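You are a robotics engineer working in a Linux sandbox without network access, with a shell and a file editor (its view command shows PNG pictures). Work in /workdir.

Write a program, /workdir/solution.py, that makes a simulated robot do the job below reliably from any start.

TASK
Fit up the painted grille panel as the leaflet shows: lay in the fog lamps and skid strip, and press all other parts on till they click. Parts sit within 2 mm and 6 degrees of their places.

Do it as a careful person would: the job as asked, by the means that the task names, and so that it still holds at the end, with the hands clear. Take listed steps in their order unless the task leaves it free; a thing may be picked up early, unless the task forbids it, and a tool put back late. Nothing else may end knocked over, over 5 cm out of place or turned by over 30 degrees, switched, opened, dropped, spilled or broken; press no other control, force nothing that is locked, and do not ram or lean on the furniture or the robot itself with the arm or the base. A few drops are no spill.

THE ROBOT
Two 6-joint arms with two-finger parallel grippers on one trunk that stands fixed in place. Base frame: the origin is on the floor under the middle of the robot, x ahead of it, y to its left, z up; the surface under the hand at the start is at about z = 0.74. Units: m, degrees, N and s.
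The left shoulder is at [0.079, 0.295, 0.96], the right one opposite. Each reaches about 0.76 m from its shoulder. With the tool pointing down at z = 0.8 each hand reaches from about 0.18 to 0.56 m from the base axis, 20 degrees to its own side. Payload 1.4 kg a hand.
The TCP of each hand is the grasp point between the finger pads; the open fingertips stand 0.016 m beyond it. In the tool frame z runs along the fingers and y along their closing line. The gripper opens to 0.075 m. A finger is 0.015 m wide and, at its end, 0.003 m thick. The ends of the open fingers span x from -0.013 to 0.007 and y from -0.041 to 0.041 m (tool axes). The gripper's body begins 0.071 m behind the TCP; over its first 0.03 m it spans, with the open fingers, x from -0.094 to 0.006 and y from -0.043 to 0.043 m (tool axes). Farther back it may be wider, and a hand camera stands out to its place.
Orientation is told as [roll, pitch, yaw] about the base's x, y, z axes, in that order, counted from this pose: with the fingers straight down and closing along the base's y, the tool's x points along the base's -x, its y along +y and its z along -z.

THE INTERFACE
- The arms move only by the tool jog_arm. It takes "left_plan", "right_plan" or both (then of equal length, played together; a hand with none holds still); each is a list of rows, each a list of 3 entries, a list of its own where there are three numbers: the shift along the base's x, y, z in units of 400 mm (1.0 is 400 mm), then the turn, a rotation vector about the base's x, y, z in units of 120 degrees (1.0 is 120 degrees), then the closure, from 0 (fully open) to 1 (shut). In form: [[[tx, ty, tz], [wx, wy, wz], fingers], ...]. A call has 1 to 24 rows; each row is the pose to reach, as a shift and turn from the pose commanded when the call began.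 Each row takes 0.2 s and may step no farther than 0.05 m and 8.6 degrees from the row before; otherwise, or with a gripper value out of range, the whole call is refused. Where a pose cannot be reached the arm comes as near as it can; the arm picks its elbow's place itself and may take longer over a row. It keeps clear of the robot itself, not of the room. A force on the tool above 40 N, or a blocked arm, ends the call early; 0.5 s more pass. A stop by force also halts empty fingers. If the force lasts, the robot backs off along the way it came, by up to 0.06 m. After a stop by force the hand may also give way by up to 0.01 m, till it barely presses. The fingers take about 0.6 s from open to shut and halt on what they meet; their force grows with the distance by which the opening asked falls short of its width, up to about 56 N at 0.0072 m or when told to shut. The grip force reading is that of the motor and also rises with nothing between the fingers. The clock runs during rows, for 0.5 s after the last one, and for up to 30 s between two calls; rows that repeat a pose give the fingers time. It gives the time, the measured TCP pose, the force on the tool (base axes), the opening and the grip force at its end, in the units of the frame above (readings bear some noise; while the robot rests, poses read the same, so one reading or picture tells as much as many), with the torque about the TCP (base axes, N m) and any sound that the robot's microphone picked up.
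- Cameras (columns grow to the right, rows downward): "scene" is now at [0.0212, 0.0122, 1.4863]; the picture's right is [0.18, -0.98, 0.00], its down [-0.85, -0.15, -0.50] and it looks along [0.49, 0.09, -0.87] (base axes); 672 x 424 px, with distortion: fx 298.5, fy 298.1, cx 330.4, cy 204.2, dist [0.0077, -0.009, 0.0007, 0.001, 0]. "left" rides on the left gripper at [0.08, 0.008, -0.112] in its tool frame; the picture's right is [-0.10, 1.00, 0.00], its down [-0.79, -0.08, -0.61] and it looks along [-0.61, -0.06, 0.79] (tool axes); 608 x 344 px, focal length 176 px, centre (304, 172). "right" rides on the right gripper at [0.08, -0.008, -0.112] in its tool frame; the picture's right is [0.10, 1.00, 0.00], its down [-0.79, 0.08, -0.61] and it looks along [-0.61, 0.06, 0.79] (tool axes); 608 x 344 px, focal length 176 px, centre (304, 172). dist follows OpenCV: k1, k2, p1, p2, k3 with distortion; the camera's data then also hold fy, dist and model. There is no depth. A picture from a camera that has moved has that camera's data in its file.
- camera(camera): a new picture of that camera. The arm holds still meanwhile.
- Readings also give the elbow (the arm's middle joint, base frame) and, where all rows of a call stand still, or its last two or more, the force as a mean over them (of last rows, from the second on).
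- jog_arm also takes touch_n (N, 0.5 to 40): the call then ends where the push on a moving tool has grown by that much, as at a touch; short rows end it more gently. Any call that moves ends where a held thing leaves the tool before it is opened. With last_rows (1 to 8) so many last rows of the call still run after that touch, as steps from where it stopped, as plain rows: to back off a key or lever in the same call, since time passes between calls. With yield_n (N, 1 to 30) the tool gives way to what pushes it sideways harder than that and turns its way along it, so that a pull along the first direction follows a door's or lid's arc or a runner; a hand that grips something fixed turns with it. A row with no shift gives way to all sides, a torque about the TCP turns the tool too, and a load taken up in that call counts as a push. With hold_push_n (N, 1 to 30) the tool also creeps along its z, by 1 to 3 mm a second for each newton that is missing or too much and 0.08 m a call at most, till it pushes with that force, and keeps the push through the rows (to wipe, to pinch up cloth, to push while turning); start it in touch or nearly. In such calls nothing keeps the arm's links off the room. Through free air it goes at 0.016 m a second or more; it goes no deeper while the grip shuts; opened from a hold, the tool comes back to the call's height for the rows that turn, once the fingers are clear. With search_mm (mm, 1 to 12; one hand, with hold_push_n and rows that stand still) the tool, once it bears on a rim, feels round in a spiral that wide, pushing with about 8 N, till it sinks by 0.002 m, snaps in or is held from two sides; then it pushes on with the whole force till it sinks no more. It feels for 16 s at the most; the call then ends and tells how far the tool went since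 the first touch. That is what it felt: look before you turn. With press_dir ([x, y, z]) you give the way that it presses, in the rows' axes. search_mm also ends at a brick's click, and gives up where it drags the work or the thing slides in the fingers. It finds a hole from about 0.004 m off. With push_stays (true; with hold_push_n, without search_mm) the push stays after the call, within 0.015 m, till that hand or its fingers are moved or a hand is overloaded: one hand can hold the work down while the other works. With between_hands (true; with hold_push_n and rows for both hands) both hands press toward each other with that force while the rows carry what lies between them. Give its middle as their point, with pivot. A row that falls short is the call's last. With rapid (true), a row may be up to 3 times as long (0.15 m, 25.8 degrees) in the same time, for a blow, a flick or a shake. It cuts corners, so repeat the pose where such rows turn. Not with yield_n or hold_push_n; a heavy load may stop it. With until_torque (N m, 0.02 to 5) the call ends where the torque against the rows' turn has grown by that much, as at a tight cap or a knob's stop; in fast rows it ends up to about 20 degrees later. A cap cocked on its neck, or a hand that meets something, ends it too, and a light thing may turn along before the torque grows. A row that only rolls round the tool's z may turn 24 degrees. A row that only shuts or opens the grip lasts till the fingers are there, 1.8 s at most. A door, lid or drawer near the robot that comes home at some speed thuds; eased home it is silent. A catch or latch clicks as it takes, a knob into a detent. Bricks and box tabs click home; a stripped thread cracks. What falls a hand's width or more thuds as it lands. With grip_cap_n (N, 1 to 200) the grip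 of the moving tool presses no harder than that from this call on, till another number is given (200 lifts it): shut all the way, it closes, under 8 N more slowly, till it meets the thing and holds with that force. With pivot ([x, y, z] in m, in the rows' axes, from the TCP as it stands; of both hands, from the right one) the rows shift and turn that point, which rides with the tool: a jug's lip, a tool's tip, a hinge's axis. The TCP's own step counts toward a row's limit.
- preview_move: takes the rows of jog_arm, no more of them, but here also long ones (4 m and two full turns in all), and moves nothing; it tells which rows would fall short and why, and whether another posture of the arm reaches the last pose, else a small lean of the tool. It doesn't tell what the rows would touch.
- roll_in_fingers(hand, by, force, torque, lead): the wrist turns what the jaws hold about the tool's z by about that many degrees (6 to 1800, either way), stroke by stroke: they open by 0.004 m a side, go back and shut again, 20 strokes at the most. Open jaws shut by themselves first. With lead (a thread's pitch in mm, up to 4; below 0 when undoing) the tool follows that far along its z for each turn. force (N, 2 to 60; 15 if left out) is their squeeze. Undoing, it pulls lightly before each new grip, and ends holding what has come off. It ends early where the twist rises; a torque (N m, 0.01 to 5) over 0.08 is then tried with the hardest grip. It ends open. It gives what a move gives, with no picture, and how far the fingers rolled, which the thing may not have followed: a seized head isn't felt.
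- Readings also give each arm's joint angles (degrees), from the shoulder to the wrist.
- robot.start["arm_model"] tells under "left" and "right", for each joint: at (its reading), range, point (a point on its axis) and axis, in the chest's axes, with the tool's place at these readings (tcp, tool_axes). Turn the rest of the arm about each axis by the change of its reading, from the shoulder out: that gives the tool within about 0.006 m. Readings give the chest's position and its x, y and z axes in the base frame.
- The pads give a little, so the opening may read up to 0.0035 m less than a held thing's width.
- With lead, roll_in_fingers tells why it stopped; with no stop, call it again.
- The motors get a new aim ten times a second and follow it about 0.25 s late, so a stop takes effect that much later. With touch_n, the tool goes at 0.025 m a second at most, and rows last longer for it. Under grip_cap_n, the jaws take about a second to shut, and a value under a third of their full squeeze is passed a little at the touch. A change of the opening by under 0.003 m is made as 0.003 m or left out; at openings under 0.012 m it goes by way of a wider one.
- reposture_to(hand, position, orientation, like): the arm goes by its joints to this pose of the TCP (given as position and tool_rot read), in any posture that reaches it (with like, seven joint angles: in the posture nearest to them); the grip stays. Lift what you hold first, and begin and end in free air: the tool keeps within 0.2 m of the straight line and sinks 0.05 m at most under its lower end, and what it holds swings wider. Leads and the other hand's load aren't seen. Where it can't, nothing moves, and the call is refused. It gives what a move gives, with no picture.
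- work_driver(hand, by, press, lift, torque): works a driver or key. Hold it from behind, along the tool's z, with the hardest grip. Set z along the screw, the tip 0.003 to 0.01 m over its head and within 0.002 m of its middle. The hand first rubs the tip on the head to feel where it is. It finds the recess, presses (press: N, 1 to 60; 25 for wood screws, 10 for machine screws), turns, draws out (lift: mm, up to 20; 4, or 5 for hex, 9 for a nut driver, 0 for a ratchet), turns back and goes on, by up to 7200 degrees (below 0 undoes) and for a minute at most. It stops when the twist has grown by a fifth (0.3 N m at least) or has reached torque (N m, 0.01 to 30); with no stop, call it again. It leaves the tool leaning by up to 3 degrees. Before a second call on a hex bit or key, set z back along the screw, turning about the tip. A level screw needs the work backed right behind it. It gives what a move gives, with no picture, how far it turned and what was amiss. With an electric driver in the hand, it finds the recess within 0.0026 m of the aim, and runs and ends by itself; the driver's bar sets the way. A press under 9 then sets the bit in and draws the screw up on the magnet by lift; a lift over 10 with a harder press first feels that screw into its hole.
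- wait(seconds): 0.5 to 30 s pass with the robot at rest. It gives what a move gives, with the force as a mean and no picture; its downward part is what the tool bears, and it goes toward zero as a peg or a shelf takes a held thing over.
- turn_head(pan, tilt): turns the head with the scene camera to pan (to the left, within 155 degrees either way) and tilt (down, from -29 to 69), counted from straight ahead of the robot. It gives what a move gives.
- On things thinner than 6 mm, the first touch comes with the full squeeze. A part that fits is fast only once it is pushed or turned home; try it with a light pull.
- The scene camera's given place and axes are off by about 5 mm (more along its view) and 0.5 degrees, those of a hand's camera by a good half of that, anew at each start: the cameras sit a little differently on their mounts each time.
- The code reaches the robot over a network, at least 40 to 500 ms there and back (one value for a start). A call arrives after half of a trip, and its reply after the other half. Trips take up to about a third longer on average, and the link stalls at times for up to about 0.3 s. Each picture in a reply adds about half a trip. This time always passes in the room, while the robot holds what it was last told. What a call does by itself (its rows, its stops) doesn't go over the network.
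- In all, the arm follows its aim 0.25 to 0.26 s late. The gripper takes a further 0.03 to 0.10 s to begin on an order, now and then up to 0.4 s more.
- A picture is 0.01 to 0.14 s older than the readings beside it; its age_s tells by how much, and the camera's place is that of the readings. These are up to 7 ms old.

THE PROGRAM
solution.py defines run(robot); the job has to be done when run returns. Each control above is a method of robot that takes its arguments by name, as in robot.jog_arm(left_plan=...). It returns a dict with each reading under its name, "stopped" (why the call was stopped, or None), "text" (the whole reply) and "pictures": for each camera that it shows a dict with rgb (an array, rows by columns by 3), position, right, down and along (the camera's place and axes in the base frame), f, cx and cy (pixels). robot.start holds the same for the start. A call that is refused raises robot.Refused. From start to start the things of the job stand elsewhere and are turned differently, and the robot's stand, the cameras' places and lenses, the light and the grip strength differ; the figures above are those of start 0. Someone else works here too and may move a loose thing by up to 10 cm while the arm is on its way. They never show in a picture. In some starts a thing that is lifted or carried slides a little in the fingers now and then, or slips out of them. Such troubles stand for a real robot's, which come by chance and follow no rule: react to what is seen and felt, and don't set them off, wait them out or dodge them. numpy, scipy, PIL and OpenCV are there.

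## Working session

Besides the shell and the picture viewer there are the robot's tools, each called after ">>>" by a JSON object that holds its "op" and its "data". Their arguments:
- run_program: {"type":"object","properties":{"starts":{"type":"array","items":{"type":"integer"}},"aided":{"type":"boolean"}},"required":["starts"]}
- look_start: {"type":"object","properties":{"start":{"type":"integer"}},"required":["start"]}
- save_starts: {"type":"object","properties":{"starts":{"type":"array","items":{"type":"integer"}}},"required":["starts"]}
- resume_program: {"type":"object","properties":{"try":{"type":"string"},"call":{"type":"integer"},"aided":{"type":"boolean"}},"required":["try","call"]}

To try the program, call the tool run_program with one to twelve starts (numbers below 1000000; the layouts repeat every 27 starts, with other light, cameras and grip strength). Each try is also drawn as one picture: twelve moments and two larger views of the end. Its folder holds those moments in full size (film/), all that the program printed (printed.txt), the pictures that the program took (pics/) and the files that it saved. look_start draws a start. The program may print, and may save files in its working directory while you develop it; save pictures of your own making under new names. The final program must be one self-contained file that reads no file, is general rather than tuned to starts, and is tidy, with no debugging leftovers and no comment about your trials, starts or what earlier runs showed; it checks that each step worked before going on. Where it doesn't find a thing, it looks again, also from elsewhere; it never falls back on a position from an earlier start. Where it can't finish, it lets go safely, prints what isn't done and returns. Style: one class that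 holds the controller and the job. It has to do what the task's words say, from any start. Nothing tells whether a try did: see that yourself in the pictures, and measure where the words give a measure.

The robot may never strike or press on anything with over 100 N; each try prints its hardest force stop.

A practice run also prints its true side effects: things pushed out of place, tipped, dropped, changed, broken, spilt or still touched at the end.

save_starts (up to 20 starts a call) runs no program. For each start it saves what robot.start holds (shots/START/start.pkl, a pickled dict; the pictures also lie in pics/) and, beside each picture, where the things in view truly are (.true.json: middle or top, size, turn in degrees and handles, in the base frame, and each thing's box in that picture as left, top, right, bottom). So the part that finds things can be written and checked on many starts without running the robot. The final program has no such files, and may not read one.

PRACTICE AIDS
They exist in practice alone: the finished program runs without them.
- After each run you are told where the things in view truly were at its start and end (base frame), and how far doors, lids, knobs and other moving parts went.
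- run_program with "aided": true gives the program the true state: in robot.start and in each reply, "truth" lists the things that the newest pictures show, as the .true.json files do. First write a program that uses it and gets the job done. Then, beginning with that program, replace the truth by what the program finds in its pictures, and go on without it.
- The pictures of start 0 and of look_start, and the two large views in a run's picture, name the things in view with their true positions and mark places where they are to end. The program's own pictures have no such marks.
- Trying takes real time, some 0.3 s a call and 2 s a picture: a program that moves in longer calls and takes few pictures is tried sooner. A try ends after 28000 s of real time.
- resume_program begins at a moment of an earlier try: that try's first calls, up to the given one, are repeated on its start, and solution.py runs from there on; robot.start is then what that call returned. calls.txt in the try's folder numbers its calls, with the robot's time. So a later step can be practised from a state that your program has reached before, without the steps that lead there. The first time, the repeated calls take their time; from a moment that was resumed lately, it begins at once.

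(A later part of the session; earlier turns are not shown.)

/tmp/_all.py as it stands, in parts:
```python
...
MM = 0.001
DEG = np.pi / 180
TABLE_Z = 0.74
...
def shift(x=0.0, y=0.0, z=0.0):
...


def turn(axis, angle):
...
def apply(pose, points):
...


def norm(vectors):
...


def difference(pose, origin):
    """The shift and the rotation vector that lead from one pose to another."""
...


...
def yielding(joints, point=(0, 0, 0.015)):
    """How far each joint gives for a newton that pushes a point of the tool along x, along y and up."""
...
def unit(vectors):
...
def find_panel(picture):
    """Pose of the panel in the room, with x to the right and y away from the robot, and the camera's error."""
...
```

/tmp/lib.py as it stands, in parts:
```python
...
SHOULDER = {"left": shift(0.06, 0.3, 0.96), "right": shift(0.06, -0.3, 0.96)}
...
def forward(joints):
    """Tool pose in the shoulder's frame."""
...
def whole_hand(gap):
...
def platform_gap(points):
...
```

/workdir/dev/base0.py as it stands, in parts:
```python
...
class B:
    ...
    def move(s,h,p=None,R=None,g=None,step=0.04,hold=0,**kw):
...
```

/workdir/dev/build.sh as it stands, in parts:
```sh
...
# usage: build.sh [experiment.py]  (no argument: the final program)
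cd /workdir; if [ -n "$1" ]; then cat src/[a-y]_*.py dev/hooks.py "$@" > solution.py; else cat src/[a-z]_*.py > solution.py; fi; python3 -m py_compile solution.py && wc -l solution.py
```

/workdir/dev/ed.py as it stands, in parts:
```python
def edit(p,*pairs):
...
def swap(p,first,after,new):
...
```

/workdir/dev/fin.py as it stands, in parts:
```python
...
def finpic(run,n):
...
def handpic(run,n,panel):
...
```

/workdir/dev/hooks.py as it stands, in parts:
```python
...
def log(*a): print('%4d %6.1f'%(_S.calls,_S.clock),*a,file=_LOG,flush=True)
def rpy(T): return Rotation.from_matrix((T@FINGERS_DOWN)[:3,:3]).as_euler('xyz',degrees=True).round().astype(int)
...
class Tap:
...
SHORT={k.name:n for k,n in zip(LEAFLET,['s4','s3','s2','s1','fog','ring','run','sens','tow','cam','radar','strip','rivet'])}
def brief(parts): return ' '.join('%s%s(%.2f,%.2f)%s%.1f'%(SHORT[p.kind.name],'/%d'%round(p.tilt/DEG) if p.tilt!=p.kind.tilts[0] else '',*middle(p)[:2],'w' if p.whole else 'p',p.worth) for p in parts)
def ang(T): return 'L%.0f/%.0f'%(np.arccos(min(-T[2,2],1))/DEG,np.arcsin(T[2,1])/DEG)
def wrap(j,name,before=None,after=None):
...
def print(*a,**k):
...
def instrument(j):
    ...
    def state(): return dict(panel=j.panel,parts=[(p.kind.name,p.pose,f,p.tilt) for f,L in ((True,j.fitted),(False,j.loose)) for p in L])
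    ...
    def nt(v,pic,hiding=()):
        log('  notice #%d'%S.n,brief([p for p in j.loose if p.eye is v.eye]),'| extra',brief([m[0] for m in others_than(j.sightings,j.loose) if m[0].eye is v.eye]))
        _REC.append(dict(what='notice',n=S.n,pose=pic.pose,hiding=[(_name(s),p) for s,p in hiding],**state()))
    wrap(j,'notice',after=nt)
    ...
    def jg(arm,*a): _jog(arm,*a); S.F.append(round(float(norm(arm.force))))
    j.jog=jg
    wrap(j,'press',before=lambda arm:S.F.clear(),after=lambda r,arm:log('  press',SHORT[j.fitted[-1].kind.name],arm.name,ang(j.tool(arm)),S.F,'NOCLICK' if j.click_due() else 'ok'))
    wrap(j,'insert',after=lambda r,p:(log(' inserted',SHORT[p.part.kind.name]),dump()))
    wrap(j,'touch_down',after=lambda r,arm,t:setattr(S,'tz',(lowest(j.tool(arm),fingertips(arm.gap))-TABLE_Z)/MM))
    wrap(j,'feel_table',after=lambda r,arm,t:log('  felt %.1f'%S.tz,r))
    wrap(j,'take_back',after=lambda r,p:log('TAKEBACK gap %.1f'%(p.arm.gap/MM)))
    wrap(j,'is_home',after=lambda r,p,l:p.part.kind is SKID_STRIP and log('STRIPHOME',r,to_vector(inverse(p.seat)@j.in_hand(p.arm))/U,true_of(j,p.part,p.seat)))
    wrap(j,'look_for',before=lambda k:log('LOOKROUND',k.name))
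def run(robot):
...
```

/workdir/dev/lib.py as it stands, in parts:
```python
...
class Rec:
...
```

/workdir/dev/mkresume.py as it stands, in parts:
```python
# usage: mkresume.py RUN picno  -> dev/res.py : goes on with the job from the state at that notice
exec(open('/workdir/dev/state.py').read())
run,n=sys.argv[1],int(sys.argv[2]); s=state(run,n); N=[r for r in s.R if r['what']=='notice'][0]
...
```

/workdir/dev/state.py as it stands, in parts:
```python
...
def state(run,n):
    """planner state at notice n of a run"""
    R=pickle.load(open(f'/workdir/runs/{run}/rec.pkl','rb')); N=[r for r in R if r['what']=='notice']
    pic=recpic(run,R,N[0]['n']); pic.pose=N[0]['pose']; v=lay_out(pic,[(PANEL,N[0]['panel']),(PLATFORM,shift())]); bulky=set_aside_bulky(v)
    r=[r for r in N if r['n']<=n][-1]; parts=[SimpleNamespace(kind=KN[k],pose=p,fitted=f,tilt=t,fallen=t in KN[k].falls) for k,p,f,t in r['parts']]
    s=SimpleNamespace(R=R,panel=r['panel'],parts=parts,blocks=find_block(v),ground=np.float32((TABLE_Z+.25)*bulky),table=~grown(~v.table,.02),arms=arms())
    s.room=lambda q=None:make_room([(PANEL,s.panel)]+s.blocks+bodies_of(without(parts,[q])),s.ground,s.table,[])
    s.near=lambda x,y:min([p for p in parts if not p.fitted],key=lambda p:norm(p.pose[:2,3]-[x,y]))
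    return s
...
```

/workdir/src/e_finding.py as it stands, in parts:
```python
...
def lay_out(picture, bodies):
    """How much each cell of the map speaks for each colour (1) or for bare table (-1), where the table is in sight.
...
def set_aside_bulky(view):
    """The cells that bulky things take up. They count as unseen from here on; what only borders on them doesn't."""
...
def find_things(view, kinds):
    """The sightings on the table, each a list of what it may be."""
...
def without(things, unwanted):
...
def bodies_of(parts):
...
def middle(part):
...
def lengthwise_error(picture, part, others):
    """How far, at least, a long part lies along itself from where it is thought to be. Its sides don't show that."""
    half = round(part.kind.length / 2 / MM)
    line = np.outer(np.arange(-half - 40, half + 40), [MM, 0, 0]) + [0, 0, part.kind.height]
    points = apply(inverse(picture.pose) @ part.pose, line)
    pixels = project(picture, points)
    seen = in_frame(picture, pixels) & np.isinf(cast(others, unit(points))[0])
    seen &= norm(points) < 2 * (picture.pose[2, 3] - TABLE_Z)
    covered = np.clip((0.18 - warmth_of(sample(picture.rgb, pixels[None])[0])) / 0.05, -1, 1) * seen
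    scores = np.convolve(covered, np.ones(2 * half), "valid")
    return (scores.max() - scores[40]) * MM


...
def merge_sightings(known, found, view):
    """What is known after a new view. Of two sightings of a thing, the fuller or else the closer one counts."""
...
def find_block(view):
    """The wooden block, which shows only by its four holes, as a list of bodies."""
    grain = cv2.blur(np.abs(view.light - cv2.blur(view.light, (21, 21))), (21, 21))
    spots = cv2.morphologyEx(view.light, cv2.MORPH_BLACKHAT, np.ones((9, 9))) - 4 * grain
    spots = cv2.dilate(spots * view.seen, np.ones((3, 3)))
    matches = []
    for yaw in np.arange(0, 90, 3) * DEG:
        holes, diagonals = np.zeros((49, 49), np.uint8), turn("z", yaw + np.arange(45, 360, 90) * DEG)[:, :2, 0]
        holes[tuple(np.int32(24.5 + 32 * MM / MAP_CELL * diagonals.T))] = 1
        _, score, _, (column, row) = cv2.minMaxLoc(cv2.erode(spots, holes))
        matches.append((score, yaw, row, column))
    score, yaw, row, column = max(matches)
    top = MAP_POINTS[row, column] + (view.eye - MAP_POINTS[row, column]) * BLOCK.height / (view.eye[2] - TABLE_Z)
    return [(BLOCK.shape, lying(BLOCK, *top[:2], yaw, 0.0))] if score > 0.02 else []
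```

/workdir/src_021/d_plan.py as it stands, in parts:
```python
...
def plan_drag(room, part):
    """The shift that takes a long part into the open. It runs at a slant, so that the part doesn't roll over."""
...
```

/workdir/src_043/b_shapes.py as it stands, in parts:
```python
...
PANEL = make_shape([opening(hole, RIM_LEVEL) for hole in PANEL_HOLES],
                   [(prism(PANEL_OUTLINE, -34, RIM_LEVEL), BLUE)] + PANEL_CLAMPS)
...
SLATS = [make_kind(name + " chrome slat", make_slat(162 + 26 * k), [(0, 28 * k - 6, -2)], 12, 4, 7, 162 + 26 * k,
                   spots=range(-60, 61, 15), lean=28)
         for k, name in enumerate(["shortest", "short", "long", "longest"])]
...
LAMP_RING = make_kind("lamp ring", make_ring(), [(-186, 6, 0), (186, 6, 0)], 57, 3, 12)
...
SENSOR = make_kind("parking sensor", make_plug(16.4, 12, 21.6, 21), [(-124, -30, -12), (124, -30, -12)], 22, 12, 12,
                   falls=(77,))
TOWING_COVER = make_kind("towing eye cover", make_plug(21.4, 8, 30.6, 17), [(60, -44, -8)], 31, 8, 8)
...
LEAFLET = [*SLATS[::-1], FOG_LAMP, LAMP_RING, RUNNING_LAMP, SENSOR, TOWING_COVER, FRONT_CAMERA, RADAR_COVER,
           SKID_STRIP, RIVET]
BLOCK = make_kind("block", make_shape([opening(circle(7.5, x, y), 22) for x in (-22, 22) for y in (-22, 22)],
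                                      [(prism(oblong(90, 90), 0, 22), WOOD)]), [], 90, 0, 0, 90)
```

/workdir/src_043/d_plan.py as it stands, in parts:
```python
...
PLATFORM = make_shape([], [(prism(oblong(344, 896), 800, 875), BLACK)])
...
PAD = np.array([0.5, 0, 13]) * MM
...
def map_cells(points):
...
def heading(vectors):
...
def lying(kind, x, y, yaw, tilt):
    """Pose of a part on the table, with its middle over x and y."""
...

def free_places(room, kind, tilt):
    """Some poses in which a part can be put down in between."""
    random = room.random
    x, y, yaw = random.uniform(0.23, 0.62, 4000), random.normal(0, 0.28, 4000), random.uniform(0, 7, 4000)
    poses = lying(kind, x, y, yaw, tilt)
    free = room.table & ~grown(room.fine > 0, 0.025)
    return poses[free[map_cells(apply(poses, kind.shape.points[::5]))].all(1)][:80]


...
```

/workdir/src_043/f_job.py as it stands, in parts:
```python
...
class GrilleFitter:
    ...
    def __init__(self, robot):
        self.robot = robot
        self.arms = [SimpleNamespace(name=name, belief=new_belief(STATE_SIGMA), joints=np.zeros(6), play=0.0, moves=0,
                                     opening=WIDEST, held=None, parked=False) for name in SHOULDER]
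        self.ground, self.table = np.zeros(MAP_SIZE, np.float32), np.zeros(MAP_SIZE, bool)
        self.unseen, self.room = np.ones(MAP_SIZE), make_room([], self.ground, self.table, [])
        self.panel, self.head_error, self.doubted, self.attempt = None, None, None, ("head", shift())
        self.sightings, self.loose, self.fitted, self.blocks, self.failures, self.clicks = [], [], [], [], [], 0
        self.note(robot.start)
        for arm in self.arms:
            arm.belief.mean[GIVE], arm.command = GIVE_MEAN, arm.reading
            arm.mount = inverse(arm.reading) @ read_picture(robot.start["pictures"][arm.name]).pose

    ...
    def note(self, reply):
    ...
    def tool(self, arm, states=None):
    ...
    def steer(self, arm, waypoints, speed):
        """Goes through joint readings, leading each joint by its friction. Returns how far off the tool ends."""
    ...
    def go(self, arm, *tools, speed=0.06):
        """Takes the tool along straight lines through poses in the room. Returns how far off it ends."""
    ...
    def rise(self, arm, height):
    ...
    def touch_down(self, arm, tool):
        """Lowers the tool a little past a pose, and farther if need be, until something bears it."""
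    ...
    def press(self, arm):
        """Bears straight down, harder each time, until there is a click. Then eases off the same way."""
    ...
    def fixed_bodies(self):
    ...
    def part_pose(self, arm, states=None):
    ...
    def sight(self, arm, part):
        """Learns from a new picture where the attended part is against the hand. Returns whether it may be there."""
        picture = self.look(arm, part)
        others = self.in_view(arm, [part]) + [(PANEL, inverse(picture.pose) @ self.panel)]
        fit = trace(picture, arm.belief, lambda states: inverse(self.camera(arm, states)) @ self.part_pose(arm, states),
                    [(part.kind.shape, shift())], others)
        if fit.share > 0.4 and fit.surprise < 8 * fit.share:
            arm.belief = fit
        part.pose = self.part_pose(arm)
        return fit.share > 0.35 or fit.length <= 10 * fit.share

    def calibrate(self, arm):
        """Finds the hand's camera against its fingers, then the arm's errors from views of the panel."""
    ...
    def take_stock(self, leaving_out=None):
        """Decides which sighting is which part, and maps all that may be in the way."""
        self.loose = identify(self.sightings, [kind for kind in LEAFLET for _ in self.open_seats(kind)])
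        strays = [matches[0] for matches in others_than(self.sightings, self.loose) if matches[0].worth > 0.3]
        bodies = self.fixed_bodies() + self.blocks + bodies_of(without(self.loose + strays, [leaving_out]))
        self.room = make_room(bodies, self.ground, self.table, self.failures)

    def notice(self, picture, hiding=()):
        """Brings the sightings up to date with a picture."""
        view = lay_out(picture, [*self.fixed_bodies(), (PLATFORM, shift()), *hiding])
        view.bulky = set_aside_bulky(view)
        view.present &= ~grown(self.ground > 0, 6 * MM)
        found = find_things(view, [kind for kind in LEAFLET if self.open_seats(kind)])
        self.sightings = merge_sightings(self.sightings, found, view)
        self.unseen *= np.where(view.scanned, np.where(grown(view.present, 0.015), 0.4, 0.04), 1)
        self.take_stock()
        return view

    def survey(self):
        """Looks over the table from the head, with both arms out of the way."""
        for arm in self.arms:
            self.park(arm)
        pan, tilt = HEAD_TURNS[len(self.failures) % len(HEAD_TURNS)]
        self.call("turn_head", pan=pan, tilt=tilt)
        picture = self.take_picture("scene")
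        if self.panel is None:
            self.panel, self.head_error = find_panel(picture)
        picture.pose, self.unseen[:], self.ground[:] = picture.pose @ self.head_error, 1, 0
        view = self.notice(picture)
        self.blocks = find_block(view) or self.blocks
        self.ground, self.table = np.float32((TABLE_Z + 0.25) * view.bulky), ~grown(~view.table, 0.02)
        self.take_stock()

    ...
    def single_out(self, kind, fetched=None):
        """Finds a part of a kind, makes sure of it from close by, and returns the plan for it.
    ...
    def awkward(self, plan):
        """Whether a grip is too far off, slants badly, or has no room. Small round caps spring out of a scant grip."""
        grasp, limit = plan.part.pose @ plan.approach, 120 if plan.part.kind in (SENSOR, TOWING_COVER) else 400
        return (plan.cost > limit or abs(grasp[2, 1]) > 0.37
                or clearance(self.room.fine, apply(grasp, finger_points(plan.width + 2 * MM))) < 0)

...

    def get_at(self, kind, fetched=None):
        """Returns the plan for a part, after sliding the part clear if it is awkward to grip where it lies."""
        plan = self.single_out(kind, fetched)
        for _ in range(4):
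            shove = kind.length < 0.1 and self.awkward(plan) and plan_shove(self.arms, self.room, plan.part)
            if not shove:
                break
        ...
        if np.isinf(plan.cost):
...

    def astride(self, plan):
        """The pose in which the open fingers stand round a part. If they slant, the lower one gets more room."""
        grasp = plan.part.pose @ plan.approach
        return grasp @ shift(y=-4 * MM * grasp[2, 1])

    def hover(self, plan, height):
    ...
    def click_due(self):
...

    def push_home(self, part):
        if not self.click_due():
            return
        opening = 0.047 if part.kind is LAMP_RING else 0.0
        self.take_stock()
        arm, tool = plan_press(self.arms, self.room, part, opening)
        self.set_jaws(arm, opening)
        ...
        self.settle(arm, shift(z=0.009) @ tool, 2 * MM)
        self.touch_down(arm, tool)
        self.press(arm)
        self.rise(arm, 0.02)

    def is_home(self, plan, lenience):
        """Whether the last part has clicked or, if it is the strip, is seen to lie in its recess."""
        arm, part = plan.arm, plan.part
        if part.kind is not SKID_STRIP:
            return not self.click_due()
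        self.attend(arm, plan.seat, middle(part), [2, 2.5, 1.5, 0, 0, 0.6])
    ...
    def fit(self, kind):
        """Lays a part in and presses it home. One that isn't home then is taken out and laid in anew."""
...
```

```bash
cd /workdir && cat > /tmp/e.py <<'EOF'
exec(open('/workdir/dev/ed.py').read())
edit('src/b_shapes.py',("                   falls=(77,))","                   falls=(77, 180))"))
edit('src/e_finding.py',
("which shows only by its four holes, as a list of bodies.","which shows only by its four holes, in a list that is empty if it isn't in sight."),
("    return [(BLOCK.shape, lying(BLOCK, *top[:2], yaw, 0.0))] if score > 0.02 else []",
 "    return [SimpleNamespace(kind=BLOCK, pose=lying(BLOCK, *top[:2], yaw, 0.0))] if score > 0.02 else []"),
("a long part lies along itself from where it is thought to be.","a slat lies along itself from where it is thought to be."))
edit('src/d_plan.py',("def free_places(room, kind, tilt):",'''def plan_drag(room, block, parts):
    """The short shift of the block that leaves most room round some parts, if it is free to move."""
    ways = 0.03 * turn("z", np.arange(0, 360, 15) * DEG)[:, :3, 0]
    steps = np.linspace(-0.6, 0.6, 25) * BLOCK.width
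    covered = apply(block.pose, [(x, y, 0) for x in steps for y in steps]) + ways[:, None]
    free = ((room.fine == 0) & room.table)[map_cells(covered)].all(1)
    gaps = sum(np.minimum(norm(covered - middle(part)).min(1), 0.07) for part in parts)
    return ways[np.argmax(gaps * free)] if free.any() else None


def free_places(room, kind, tilt):'''))
edit('src/f_job.py',
("        self.note(robot.start)\n","        self.block_moved = False\n        self.note(robot.start)\n"),
('''        part.pose = self.part_pose(arm)
        return fit.share > 0.35''','''        part.pose = self.part_pose(arm)
        if part.kind in SLATS and lengthwise_error(picture, part, others) > 8 * MM:
            return False
        return fit.share > 0.35'''),
("self.fixed_bodies() + self.blocks + bodies_of(without(self.loose + strays, [leaving_out]))","self.fixed_bodies() + bodies_of(without(self.blocks + self.loose + strays, [leaving_out]))"),
('''        self.sightings = merge_sightings(self.sightings, found, view)
''','''        self.sightings, self.blocks = merge_sightings(self.sightings, found, view), find_block(view) or self.blocks
'''),
("        self.blocks = find_block(view) or self.blocks\n        self.ground","        self.ground"),
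('''        grasp, limit = plan.part.pose @ plan.approach, 120 if plan.part.kind in (SENSOR, TOWING_COVER) else 400
''','''        grasp = plan.part.pose @ plan.approach
        limit = 120 if plan.part.kind in (SENSOR, TOWING_COVER) and not plan.part.tilt else 400
'''),
('''    def get_at(self, kind, fetched=None):
        """Returns the plan for a part, after sliding the part clear if it is awkward to grip where it lies."""
        plan = self.single_out(kind, fetched)
''','''    def make_way(self, plan):
        """Drags the block a little aside, but only once, if it hampers the grip on a part. Returns whether it did."""
        if self.block_moved or not self.blocks or plan.cost < 150:
            return False
        block = self.blocks[0]
        self.take_stock(block)
        way = plan_drag(self.room, block, self.loose)
        self.take_stock(plan.part)
        if way is None or norm(middle(block) - middle(plan.part)) > 0.1:
            return False
        arm = self.bear_on(block, 0.0)
        self.block_moved, pressed = True, shift(z=-0.012) @ self.tool(arm)
        self.go(arm, pressed, shift(*way) @ pressed, shift(*way) @ self.tool(arm), speed=0.02)
        self.rise(arm, 0.02)
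        block.pose = shift(*way) @ block.pose
        return True

    def get_at(self, kind, fetched=None):
        """Returns the plan for a part, after sliding the part clear if it is awkward to grip where it lies."""
        plan = self.single_out(kind, fetched)
        if self.make_way(plan):
            plan = self.single_out(kind, fetched)
'''),
('''    def push_home(self, part):
        if not self.click_due():
            return
        opening = 0.047 if part.kind is LAMP_RING else 0.0
        self.take_stock()
''','''    def bear_on(self, part, opening):
        """Sets the fingertips of a hand on top of a part, and returns its arm."""
        self.take_stock()
'''),
('''        self.touch_down(arm, tool)
        self.press(arm)
        self.rise(arm, 0.02)
''','''        self.touch_down(arm, tool)
        return arm

    def push_home(self, part):
        if self.click_due():
            arm = self.bear_on(part, 0.047 if part.kind is LAMP_RING else 0.0)
            self.press(arm)
            self.rise(arm, 0.02)
'''))
edit('dev/state.py',("[(PANEL,s.panel)]+s.blocks+bodies_of(without(parts,[q]))","[(PANEL,s.panel)]+bodies_of(without(s.blocks+parts,[q]))"))
edit('dev/hooks.py',("    wrap(j,'look_for'","    wrap(j,'shove',before=lambda p,a,r:log('SHOVE',SHORT[p.kind.name],a.name,rpy(r[0]),(r[2]-r[1])[:2,3]*1e3,'z %.0f'%((apply(r[0],PAD)[2]-TABLE_Z)/MM)))\n    wrap(j,'make_way',after=lambda r,p:r and log('DRAGGED to',j.blocks[0].pose[:2,3]*1e3))\n    wrap(j,'look_for'"),
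("if m[0].eye is v.eye]))\n","if m[0].eye is v.eye]),*(['| block',j.blocks[0].pose[:2,3]*1e3,round(heading(j.blocks[0].pose[:,0])/DEG)] if j.block_moved else []))\n"))
EOF
python3 /tmp/e.py && cat > /tmp/t.py <<'EOF'
exec(open('/workdir/dev/fin.py').read())
run='044_start3021'
p0=finpic(run,8); panel,he=find_panel(p0)
for n in (132,781,817,855,128):
    if n==128: p=handpic(run,n,panel)
    else: p=finpic(run,n); p.pose=p.pose@he
    v=lay_out(p,[(PANEL,panel),(PLATFORM,shift())]); b=set_aside_bulky(v); f=find_things(v,LEAFLET); t=time.process_time(); find_block(v); t=time.process_time()-t
    for m in f:
        if norm(middle(m[0])[:2]-[.678,.064])<.02: print(n,brief(m[:4]),'%.2fs'%t)
EOF
python3 /tmp/t.py; grep -n "PLAN rivet" runs/045_start3013/log.txt | head -3 | cut -c1-60; sed -n 783,787p runs/045_start3013/calls.txt; python3 dev/mkresume.py 045_start3013 195 && dev/build.sh dev/res.py
```

```text
132 rivet(0.680,0.069)w0.9 sens/180(0.675,0.068)w0.4 cam/158(0.669,0.063)w-1.4 s1(0.738,0.068)w-1.5 0.02s
781 rivet(0.680,0.067)w0.8 sens/180(0.677,0.067)w0.6 s1(0.738,0.066)w-1.0 cam/158(0.671,0.066)w-1.1 0.02s
817 rivet(0.673,0.068)w0.9 sens/180(0.674,0.068)w0.5 cam/158(0.666,0.065)w-1.2 s1(0.737,0.078)w-1.7 0.02s
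855 rivet(0.676,0.067)w0.9 sens/180(0.675,0.066)w0.6 cam/158(0.670,0.067)w-0.9 s1(0.738,0.069)w-1.5 0.02s
128 sens/180(0.674,0.068)w1.0 rivet(0.672,0.068)w0.5 cam/158(0.671,0.069)w-1.4 s1(0.741,0.069)w-2.2 0.02s
556: 714 1661.3 PLAN rivet right cost 23 at [ 429.9 -356.9] 
584: 752 1746.8 PLAN rivet right cost 19 at [ 346.  -305.6] 
609: 788 1832.9 PLAN rivet right cost 181 at [ 221.4 -272.5]
783 1814.8 s jog_arm
784 1817.5 s jog_arm
785 1819.4 s jog_arm
786 1827.8 s jog_arm
787 1832.9 s jog_arm
1960 solution.py
```

>>> {"op": "resume_program", "data": {"try": "045_start3013", "call": 785, "aided": true}}

```text
start 3013: the program ran to its end; ended at 2422 s after 260 calls; force stops 0; side effects: none; picture: runs/046_start3013/film.png
truly, at the start (base frame, m): fog lamp middle [0.472, 0.463, 0.758], turned 18.0 degrees; fog lamp middle [0.714, 0.333, 0.758], turned -36.0 degrees; skid strip middle [0.348, -0.435, 0.746], turned -5.0 degrees; longest chrome slat middle [0.263, 0.232, 0.747], turned -99.0 degrees; long chrome slat middle [0.26, -0.111, 0.747], turned 84.0 degrees; short chrome slat middle [0.21, -0.119, 0.747], turned -88.0 degrees; shortest chrome slat middle [0.323, 0.208, 0.747], turned -79.0 degrees; lamp ring middle [0.564, 0.329, 0.749], turned -18.0 degrees; lamp ring middle [0.368, 0.348, 0.749], turned -88.0 degrees; running lamp middle [0.649, 0.431, 0.749], turned -93.0 degrees; running lamp middle [0.465, 0.321, 0.749], turned 111.0 degrees; parking sensor middle [0.603, -0.139, 0.75], turned -3.0 degrees; parking sensor middle [0.376, -0.368, 0.75], turned -77.0 degrees; radar cover middle [0.544, -0.411, 0.748], turned -120.0 degrees; front camera middle [0.453, -0.291, 0.751], turned 139.0 degrees; towing eye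 cover middle [0.342, -0.531, 0.748], turned 23.0 degrees
truly, at the end (base frame, m): fog lamp middle [0.461, 0.179, 0.776], turned 16.0 degrees; fog lamp middle [0.429, -0.192, 0.776], turned -102.0 degrees; skid strip middle [0.357, 0.001, 0.777], turned 85.0 degrees; longest chrome slat middle [0.517, -0.013, 0.779], turned -95.0 degrees; long chrome slat middle [0.489, -0.011, 0.779], turned 85.0 degrees; short chrome slat middle [0.461, -0.008, 0.779], turned 85.0 degrees; shortest chrome slat middle [0.433, -0.006, 0.779], turned -95.0 degrees; lamp ring middle [0.461, 0.178, 0.783], turned 148.0 degrees; lamp ring middle [0.429, -0.192, 0.783], turned -65.0 degrees; running lamp middle [0.494, -0.2, 0.776], turned -95.0 degrees; running lamp middle [0.527, 0.175, 0.776], turned 85.0 degrees; parking sensor middle [0.42, 0.12, 0.772], turned 54.0 degrees; parking sensor middle [0.398, -0.127, 0.772], turned -63.0 degrees; radar cover middle [0.4, 0.057, 0.775], turned -95.0 degrees; front camera middle [0.395, -0.003, 0.775], turned 85.0 degrees; towing eye cover middle [0.39, -0.062, 0.775], turned 39.0 degrees
```

```bash
cd /workdir && grep -v " fit \|  truth\|  parts\| at \[.*Fz" runs/046_start3013/log.txt | cut -c1-150
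```

```text
   6 1839.3   notice #1  | extra 
   6 1839.3 SURVEY #1 {'rivet': -2} extra 0 block 1
  38 1929.4   notice #14  | extra 
  38 1929.4 SURVEY #14 {'rivet': -2} extra 0 block 1
  38 1929.4 LOOKROUND push rivet
  41 1941.1   notice #15 rivet(0.21,-0.27)w0.7 rivet(0.18,-0.34)w1.0 | extra 
  43 1948.4   notice #16 rivet(0.21,-0.27)w0.6 rivet(0.18,-0.34)w1.0 | extra 
  43 1948.4 PLAN rivet right cost 189 at [ 221.7 -269.8] [-11  20 -39] -> [   4   27 -100] w22 STOP [ 392.8 -328.6] #16 
  52 1973.6 DRAGGED to [ 291.4 -324.7]
  54 1981.4   notice #18 rivet(0.21,-0.27)w1.0 | extra  | block [ 268.  -325.5] 87
  54 1981.4 PLAN rivet right cost 165 at [ 221.3 -271.2] [-16  24 -20] -> [ 0 24 96] w18 STOP [ 262.7 -119.1] #18 
  57 1990.8   sight #19 [-13.8  -2.9  24.8   0.3  -0.9  -1.5] 
  85 2040.0 PRINT Trouble: the fingers missed the push rivet.
  89 2050.3   notice #20 rivet(0.21,-0.28)w0.7 | extra  | block [ 266.8 -325.9] 87
  89 2050.3 PLAN rivet right cost 237 at [ 224.8 -279.5] [-10  18 -23] -> [  3  26 -88] w24 STOP [ 389.4 -387.4] #20 
  92 2059.3   sight #21 [-9.3 -0.7 28.   0.4 -0.7 -2.5] 
  96 2067.4   felt 3.3 False
 109 2089.8 PRINT Trouble: the fingers missed the push rivet.
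 113 2099.9   notice #22 rivet(0.20,-0.27)w1.0 | extra  | block [ 266.4 -339.7] 84
 113 2099.9 PLAN rivet right cost 174 at [ 200.7 -259.9] [ 3 23 28] -> [ -1   9 -65] w30 STOP [ 502.4 -336.4] #22 
 116 2109.0   sight #23 [-13.   -0.5  29.8  -0.7  -0.6   2.2] 
 118 2114.1   felt 1.1 True
 119 2114.1   sight #24 [-2.2 -0.5 -1.6  0.2 -0.4  0.3] 
 122 2120.0  picked #24 gap 27.0 grip [-2.4  0.   0.1 -1.5  0.  -0.6] 
 132 2146.0   notice #26 rivet(0.49,-0.34)w1.4 | extra  | block [ 266.4 -339.7] 84
 132 2146.0 PLAN rivet right cost 14 at [ 500.6 -335.7] [  0 -39  14] -> [  0  36 130] w16 seat #26 
 135 2154.7   sight #27 [16.7  0.4 22.3  0.3  0.   0.5] 
 137 2159.8   felt 0.1 True
 138 2159.8   sight #28 [-0.9 -1.6 -1.5  0.1  0.4 -0.1] 
 147 2174.3  picked #29 gap 14.8 grip [-2.4 -0.1 -0.6 -0.  -0.1 -0. ] 
 158 2198.6  inserted rivet
 168 2220.5     jog_arm {} F [0.4, 0.0, 19.2] w 0.0  heard: snap
 169 2222.4   press rivet right L0/-0 [14, 19, 1] ok
 172 2230.4   notice #35 rivet(0.18,-0.34)w0.7 | extra  | block [ 266.4 -339.7] 84
 172 2230.4 PLAN rivet right cost 312 at [ 180.  -326.3] [-28   3 -75] -> [ 1  3 90] w19 STOP [ 294.1 -104.6] #35 
 176 2244.8   sight #36 [-2.2 -3.6 33.2 -0.7  2.9  5. ] 
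 178 2249.8   felt 4.6 False
 180 2251.7   sight #37 [ 0.1 -3.5 34.2 -0.   0.7  0.4] 
 183 2258.3   felt 4.9 False
 185 2260.2   sight #38 [-1.3 -3.6 32.1  0.   0.4  0. ] 
 189 2268.3   felt 5.2 False
 190 2270.2 PRINT Trouble: the fingers don't get round the push rivet.
 195 2283.9   notice #39 rivet(0.18,-0.34)w0.6 | extra  | block [ 265.2 -340.9] 78
 195 2283.9 PLAN rivet right cost 343 at [ 179.6 -327.4] [26 10 84] -> [-2  1 75] w24 STOP [ 285.6 -195. ] #39 
 198 2293.6   sight #40 [-6.2  0.7 35.3  0.2 -0.5  1.5] 
 201 2300.2   felt 0.9 True
 202 2300.2   sight #41 [-0.1 -6.2 -3.3  2.1 -0.5 -0. ] 
 209 2312.2  picked #41 gap 14.0 grip [ -2.    0.   -0.6 -13.5  -0.2  -2.7] 
 217 2331.7   notice #43 rivet(0.29,-0.21)w1.2 | extra  | block [ 265.8 -343.7] 78
 217 2331.7 PLAN rivet right cost 14 at [ 292.5 -193.8] [  0 -39  77] -> [  0  36 145] w16 seat #43 
 221 2342.5   sight #44 [16.2 -0.1 21.   2.4 -0.1  2.6] 
 223 2347.7   felt 0.3 True
 224 2347.7   sight #45 [ 0.1 -0.6 -1.8 -0.1  0.4 -0.3] 
 231 2359.4  picked #46 gap 14.4 grip [-0.4  0.1  0.4 -0.  -0.1 -0. ] 
 242 2382.3  inserted rivet
 252 2407.6     jog_arm {} F [0.2, -1.0, 18.1] w 0.0  heard: snap
 253 2409.5   press rivet right L0/-0 [10, 18, 2] ok
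 257 2421.1 END fitted 20 clicks 17 fails 3 real 1869 cpu 45
```

```bash
cd /workdir && cat > dev/st.py <<'EOF'
exec(open('/workdir/dev/lib.py').read())
R=Rec(sys.argv[1]); a,b=map(int,sys.argv[2].split(':'))
np.set_printoptions(precision=1)
for r in R.R:
    if r['what']=='steer' and a<=r['call']<=b:
        S=SHOULDER[r['arm']]; f=lambda q:apply(S@forward(np.float64(q)),[0,0,.015])*1e3
        print(r['call'],'/'.join(r['by'][-3:]),'want',f(r['w'][-1]),'cmd',f(r['c'])-f(r['w'][-1]),'got',f(r['q'])-f(r['w'][-1]),'F',r['F'],'plat %.0f'%(1e3*platform_gap(apply(S@forward(r['q']),whole_hand(.03)))))
EOF
python3 dev/st.py 046_start3013 47:66; python3 - <<'EOF'
import cv2,numpy as np
ims=[cv2.imread(f'/workdir/runs/046_start3013/i{n:03d}.jpg')[:260,130:480] for n in (17,18,19,20,21,22,36,37)]
cv2.imwrite('/workdir/v/a.png',np.vstack([np.hstack(ims[:4]),np.hstack(ims[4:])]))
EOF
```

```text
48 bear_on/settle/go want [ 253.3 -328.9  772.5] cmd [-2.4 -0.7 -1.6] got [-2.2  0.5  0.7] F [ 0.   0.1 -0.5] plat 41
49 bear_on/settle/go want [ 254.6 -328.8  772.1] cmd [ 1.4 -0.1 -0.5] got [-0.5  0.9  0.7] F [-0.4  0.5 -0.2] plat 44
50 g/touch_down/go want [ 253.  -329.4  757.4] cmd [-2.5 -1.4 -1.4] got [-0.2  0.3  7.5] F [-2.   2.5 16.1] plat 43
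51 g/make_way/go want [ 282.8 -329.1  764.8] cmd [ 2.6 -1.   2. ] got [-8.5 -0.9  0.8] F [-1.3 -0.2  1.2] plat 67
52 make_way/rise/go want [ 274.6 -330.   785.6] cmd [ 2.4 -0.6  2. ] got [0.6 0.5 0.5] F [ 0.3 -0.5 -0.8] plat 67
53 view_spots/travel/cross want [ 242.3 -214.7  802. ] cmd [-0.2  1.3 -0.3] got [-0.1  0.   1. ] F [-0.9  0.1  0.1] plat 63
56 pick/travel/cross want [ 187.9 -262.2  776.3] cmd [-2.1 -1.4 -1. ] got [-1.3  1.6 -0.1] F [ 0.6  0.5 -0.2] plat 14
58 straddle/settle/go want [ 187.8 -265.4  768.8] cmd [-2.2 -1.6 -0.9] got [-1.2  0.7 -1.3] F [ 0.4 -0.1  0.1] plat 17
59 straddle/settle/go want [ 188.5 -265.8  769.6] cmd [ 1.6 -0.8  1. ] got [-0.2  1.3  0. ] F [-0.6  0.1 -0.6] plat 19
60 straddle/settle/go want [ 188.1 -266.2  769.2] cmd [ 0.1 -1.1  0.4] got [0.4 1.1 0.2] F [ 1.2  1.6 -0.5] plat 19
61 straddle/settle/go want [ 186.5 -270.2  749.6] cmd [-2.4 -1.6 -0.8] got [-1.8  0.4  4.1] F [-0.2  1.8  4.6] plat 16
62 straddle/settle/go want [ 187.5 -270.3  747.2] cmd [ 1.2 -0.8 -1.2] got [-2.7  0.7  6.8] F [-0.6  0.4  4.5] plat 16
63 straddle/settle/go want [ 188.3 -270.6  744.8] cmd [-1.7 -1.5 -0.9] got [-3.7  0.8  9.1] F [0.7 1.5 8.5] plat 16
64 straddle/settle/go want [ 189.2 -270.7  742.4] cmd [ 2.1 -1.  -1.2] got [-4.6  0.7 12. ] F [0.9 1.8 7.8] plat 17
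65 straddle/settle/go want [ 190.  -270.8  740. ] cmd [ 0.5 -1.6 -0.8] got [-5.4  0.7 14.7] F [-0.1  2.3  8.9] plat 17
66 straddle/settle/go want [ 190.6 -270.7  739.6] cmd [-0.1 -1.4 -0.8] got [-6.1  0.8 15. ] F [ 1.6  1.3 10. ] plat 17
```

View /workdir/v/a.png

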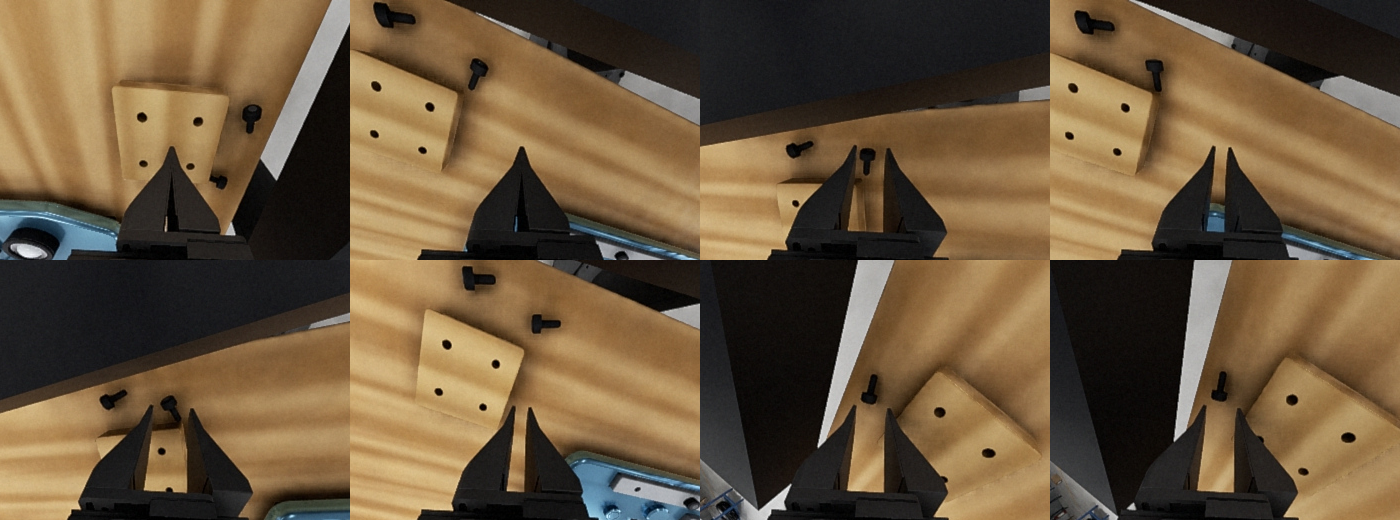

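```bash
cd /workdir && cat > /tmp/e.py <<'EOF'
exec(open('/workdir/dev/ed.py').read())
swap('src/f_job.py','    def make_way(self, plan):','    def get_at(','''    def drag(self, block, way):
        """Bears lightly on the block and pulls sideways, harder only as long as it doesn't slide."""
        arm, pull, gone = self.bear_on(block, 0.0), 2.0, 0.0
        start = self.tool(arm)
        while gone < norm(way) - 3 * MM and pull < 10:
            aim = arm.joints + (pull * unit(way) - [0, 0, 6]) @ yielding(arm.joints)
            self.jog(arm, [SHOULDER[arm.name] @ forward(aim)] * 3, 0.05)
            before, gone = gone, difference(self.tool(arm), start)[:3] @ unit(way)
            pull += 0.5 * (gone < before + 3 * MM)
        self.steer(arm, arm.joints[None], 0.05)
        self.rise(arm, 0.02)
        block.pose = shift(*gone * unit(way)) @ block.pose

    def make_way(self, plan):
        """Moves the block a little aside, but only once, if it hampers the grip on a part. Returns whether it did."""
        for block in self.blocks:
            if not self.block_moved and plan.cost > 150 and norm(middle(block) - middle(plan.part)) < 0.1:
                self.take_stock(block)
                way, self.block_moved = plan_drag(self.room, block, self.loose), True
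                self.drag(block, way)
                return True
        return False

''')
edit('src/d_plan.py',('''    gaps = sum(np.minimum(norm(covered - middle(part)).min(1), 0.07) for part in parts)
    return ways[np.argmax(gaps * free)] if free.any() else None''','''    if not free.any():
        raise RuntimeError("the block is in the way and hemmed in")
    return ways[np.argmax(free * sum(np.minimum(norm(covered - middle(part)).min(1), 0.07) for part in parts))]'''),
("round some parts, if it is free to move.","round some parts."))
EOF
python3 /tmp/e.py; cat > dev/t_drag.py <<'EOF'
_body=body
def body(j):
    jog=j.jog; on=[0]
    def jg(arm,*a):
        jog(arm,*a)
        if on[0]: log('   tip',apply(j.tool(arm),[0,0,.015])*1e3,'F',arm.force,ang(j.tool(arm)))
    j.jog=jg
    wrap(j,'drag',before=lambda *a:on.__setitem__(0,1),after=lambda *a:on.__setitem__(0,0))
    _body(j)
EOF
dev/build.sh dev/res.py dev/t_drag.py
```

```text
1976 solution.py
```

>>> {"op": "resume_program", "data": {"try": "045_start3013", "call": 785, "aided": true}}

```text
start 3013: the program ran to its end; ended at 2391 s after 248 calls; force stops 0; side effects: none; picture: runs/047_start3013/film.png
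truly, at the start (base frame, m): fog lamp middle [0.472, 0.463, 0.758], turned 18.0 degrees; fog lamp middle [0.714, 0.333, 0.758], turned -36.0 degrees; skid strip middle [0.348, -0.435, 0.746], turned -5.0 degrees; longest chrome slat middle [0.263, 0.232, 0.747], turned -99.0 degrees; long chrome slat middle [0.26, -0.111, 0.747], turned 84.0 degrees; short chrome slat middle [0.21, -0.119, 0.747], turned -88.0 degrees; shortest chrome slat middle [0.323, 0.208, 0.747], turned -79.0 degrees; lamp ring middle [0.564, 0.329, 0.749], turned -18.0 degrees; lamp ring middle [0.368, 0.348, 0.749], turned -88.0 degrees; running lamp middle [0.649, 0.431, 0.749], turned -93.0 degrees; running lamp middle [0.465, 0.321, 0.749], turned 111.0 degrees; parking sensor middle [0.603, -0.139, 0.75], turned -3.0 degrees; parking sensor middle [0.376, -0.368, 0.75], turned -77.0 degrees; radar cover middle [0.544, -0.411, 0.748], turned -120.0 degrees; front camera middle [0.453, -0.291, 0.751], turned 139.0 degrees; towing eye cover middle [0.342, -0.531, 0.748], turned 23.0 degrees
truly, at the end (base frame, m): fog lamp middle [0.461, 0.179, 0.776], turned 16.0 degrees; fog lamp middle [0.429, -0.192, 0.776], turned -102.0 degrees; skid strip middle [0.357, 0.001, 0.777], turned 85.0 degrees; longest chrome slat middle [0.517, -0.013, 0.779], turned -95.0 degrees; long chrome slat middle [0.489, -0.011, 0.779], turned 85.0 degrees; short chrome slat middle [0.461, -0.008, 0.779], turned 85.0 degrees; shortest chrome slat middle [0.433, -0.006, 0.779], turned -95.0 degrees; lamp ring middle [0.461, 0.178, 0.783], turned 148.0 degrees; lamp ring middle [0.429, -0.192, 0.783], turned -65.0 degrees; running lamp middle [0.494, -0.2, 0.776], turned -95.0 degrees; running lamp middle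 [0.527, 0.175, 0.776], turned 85.0 degrees; parking sensor middle [0.42, 0.12, 0.772], turned 54.0 degrees; parking sensor middle [0.398, -0.127, 0.772], turned -63.0 degrees; radar cover middle [0.4, 0.057, 0.775], turned -95.0 degrees; front camera middle [0.395, -0.003, 0.775], turned 85.0 degrees; towing eye cover middle [0.39, -0.062, 0.775], turned 39.0 degrees
```

```bash
cd /workdir && grep -v " fit \|  truth\|  parts\| at \[.*Fz" runs/047_start3013/log.txt | cut -c1-150 | tail -n +7
```

```text
  43 1949.4   notice #16 rivet(0.21,-0.27)w0.7 | extra 
  43 1949.4 PLAN rivet right cost 184 at [ 222.8 -272.7] [  1  23 -37] -> [  1  23 -92] w21 STOP [ 392.8 -328.6] #16 
  44 1955.3    tip [ 257.1 -206.4  803.7] F [0.2 0.6 0. ] L11/1
  45 1961.0    tip [ 259.7 -325.4  777.4] F [-0.1 -0.3  1.3] L0/0
  47 1963.4    tip [ 260.8 -325.4  773.8] F [-0.3 -0.5  0.9] L0/0
  48 1965.5    tip [ 260.2 -325.9  765.8] F [-3.1  2.  15.5] L0/0
  49 1967.2    tip [ 260.6 -325.4  766.1] F [-1.6  0.4  2.9] L0/0
  50 1968.8    tip [ 263.2 -324.4  766.1] F [-2.6 -0.5  4.9] L0/-0
  51 1970.3    tip [ 269.5 -323.2  766.3] F [-1.2  0.7  3.6] L2/-2
  52 1971.8    tip [ 280.1 -321.9  766.3] F [-1.   0.7  4. ] L4/-4
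  53 1973.3    tip [ 291.8 -318.9  766.6] F [-0.8  0.1  1.6] L6/-6
  54 1974.8    tip [ 297.4 -317.9  766.8] F [0.4 0.5 1.9] L7/-7
  55 1976.7    tip [ 297.9 -317.6  787.7] F [-0.1  0.1 -0.3] L7/-7
  55 1976.7 DRAGGED to [ 292. -325.]
  57 1984.8   notice #18 rivet(0.21,-0.27)w1.0 | extra  | block [ 265.8 -325.2] 84
  57 1984.8 PLAN rivet right cost 164 at [ 221.3 -271.2] [-16  24 -20] -> [ 0 24 96] w18 STOP [ 262.7 -119.1] #18 
  60 1994.8   sight #19 [-13.9  -3.   24.7   0.5  -0.8  -1.6] 
  77 2023.5   sight #20 [-10.6  -0.8  24.6  -0.1   0.2  -0.1] 
  93 2050.0   sight #21 [-12.2  -1.9  24.   -0.    0.1   0.3] 
 107 2075.3 PRINT Trouble: the fingers don't get round the push rivet.
 111 2086.1   notice #22 rivet(0.21,-0.27)w0.8 | extra  | block [ 257.3 -331.1] 0
 111 2086.1 PLAN rivet right cost 194 at [ 219.8 -271.2] [ 0 25  9] -> [  0  25 -27] w23 STOP [ 389.4 -387.4] #22 
 114 2094.9   sight #23 [-13.6  -2.3  22.9   0.8  -0.4  -1.8] 
 122 2108.9  picked #23 gap 15.8 grip [-0.1 -0.  -3.3 -0.1 -0.1 -0. ] 
 130 2127.5   notice #25 rivet(0.38,-0.38)w1.3 | extra  | block [ 257.3 -331.1] 0
 130 2127.5 PLAN rivet right cost 14 at [ 390.3 -389. ] [  0 -39 -55] -> [  0  36 130] w16 seat #25 
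 133 2135.9   sight #26 [13.9  0.2 21.8 -1.2 -0.  -1.2] 
 135 2140.9   felt 1.1 True
 136 2140.9   sight #27 [ 0.2  0.1 -2.6 -0.5  0.3  0.2] 
 140 2147.9  picked #28 gap 14.8 grip [-0.2  0.  -2.  -0.   0.5 -0. ] 
 152 2175.9  inserted rivet
 162 2197.8     jog_arm {} F [-1.2, -0.4, 17.8] w 0.0  heard: snap
 163 2199.7   press rivet right L0/0 [12, 18, 1] ok
 167 2211.5   notice #34 rivet(0.18,-0.34)w0.4 | extra  | block [ 258.  -331.1] 0
 167 2211.5 PLAN rivet right cost 335 at [ 180.3 -326.2] [-23  12 -77] -> [ 6 11 94] w17 STOP [ 266.5 -218.3] #34 
 170 2220.4   sight #35 [-8.5 -2.6 35.1 -1.   1.1  3.3] 
 173 2227.0   felt 3.2 False
 175 2229.1   sight #36 [-4.5 -2.7 29.7  0.   0.1 -0.3] 
 181 2240.2   felt 2.8 False
 195 2264.0  picked #36 gap 15.1 grip [-2.4  0.  -2.9 13.1 -1.5  3.5] 
 207 2305.2   notice #38 rivet(0.26,-0.21)w1.5 | extra  | block [ 262.2 -331.3] 3
 207 2305.2 PLAN rivet left cost 15 at [ 257.9 -224.2] [   0  -35 -110] -> [   0   40 -140] w16 seat #38 
 211 2315.6   sight #39 [13.   1.3 22.4  0.5 -0.1  0.7] 
 213 2320.7   felt 0.9 True
 214 2320.7   sight #40 [ 1.   0.9 -3.2  1.1  0.   1.3] 
 219 2329.0  picked #41 gap 14.8 grip [-0.8  0.  -0.2 -0.   0.3 -0. ] 
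 230 2351.8  inserted rivet
 240 2376.7     jog_arm {} F [-0.3, 0.3, 17.7] w 0.0  heard: snap
 241 2378.6   press rivet left L0/0 [11, 18, 2] ok
 245 2389.8 END fitted 20 clicks 17 fails 1 real 476 cpu 37
```

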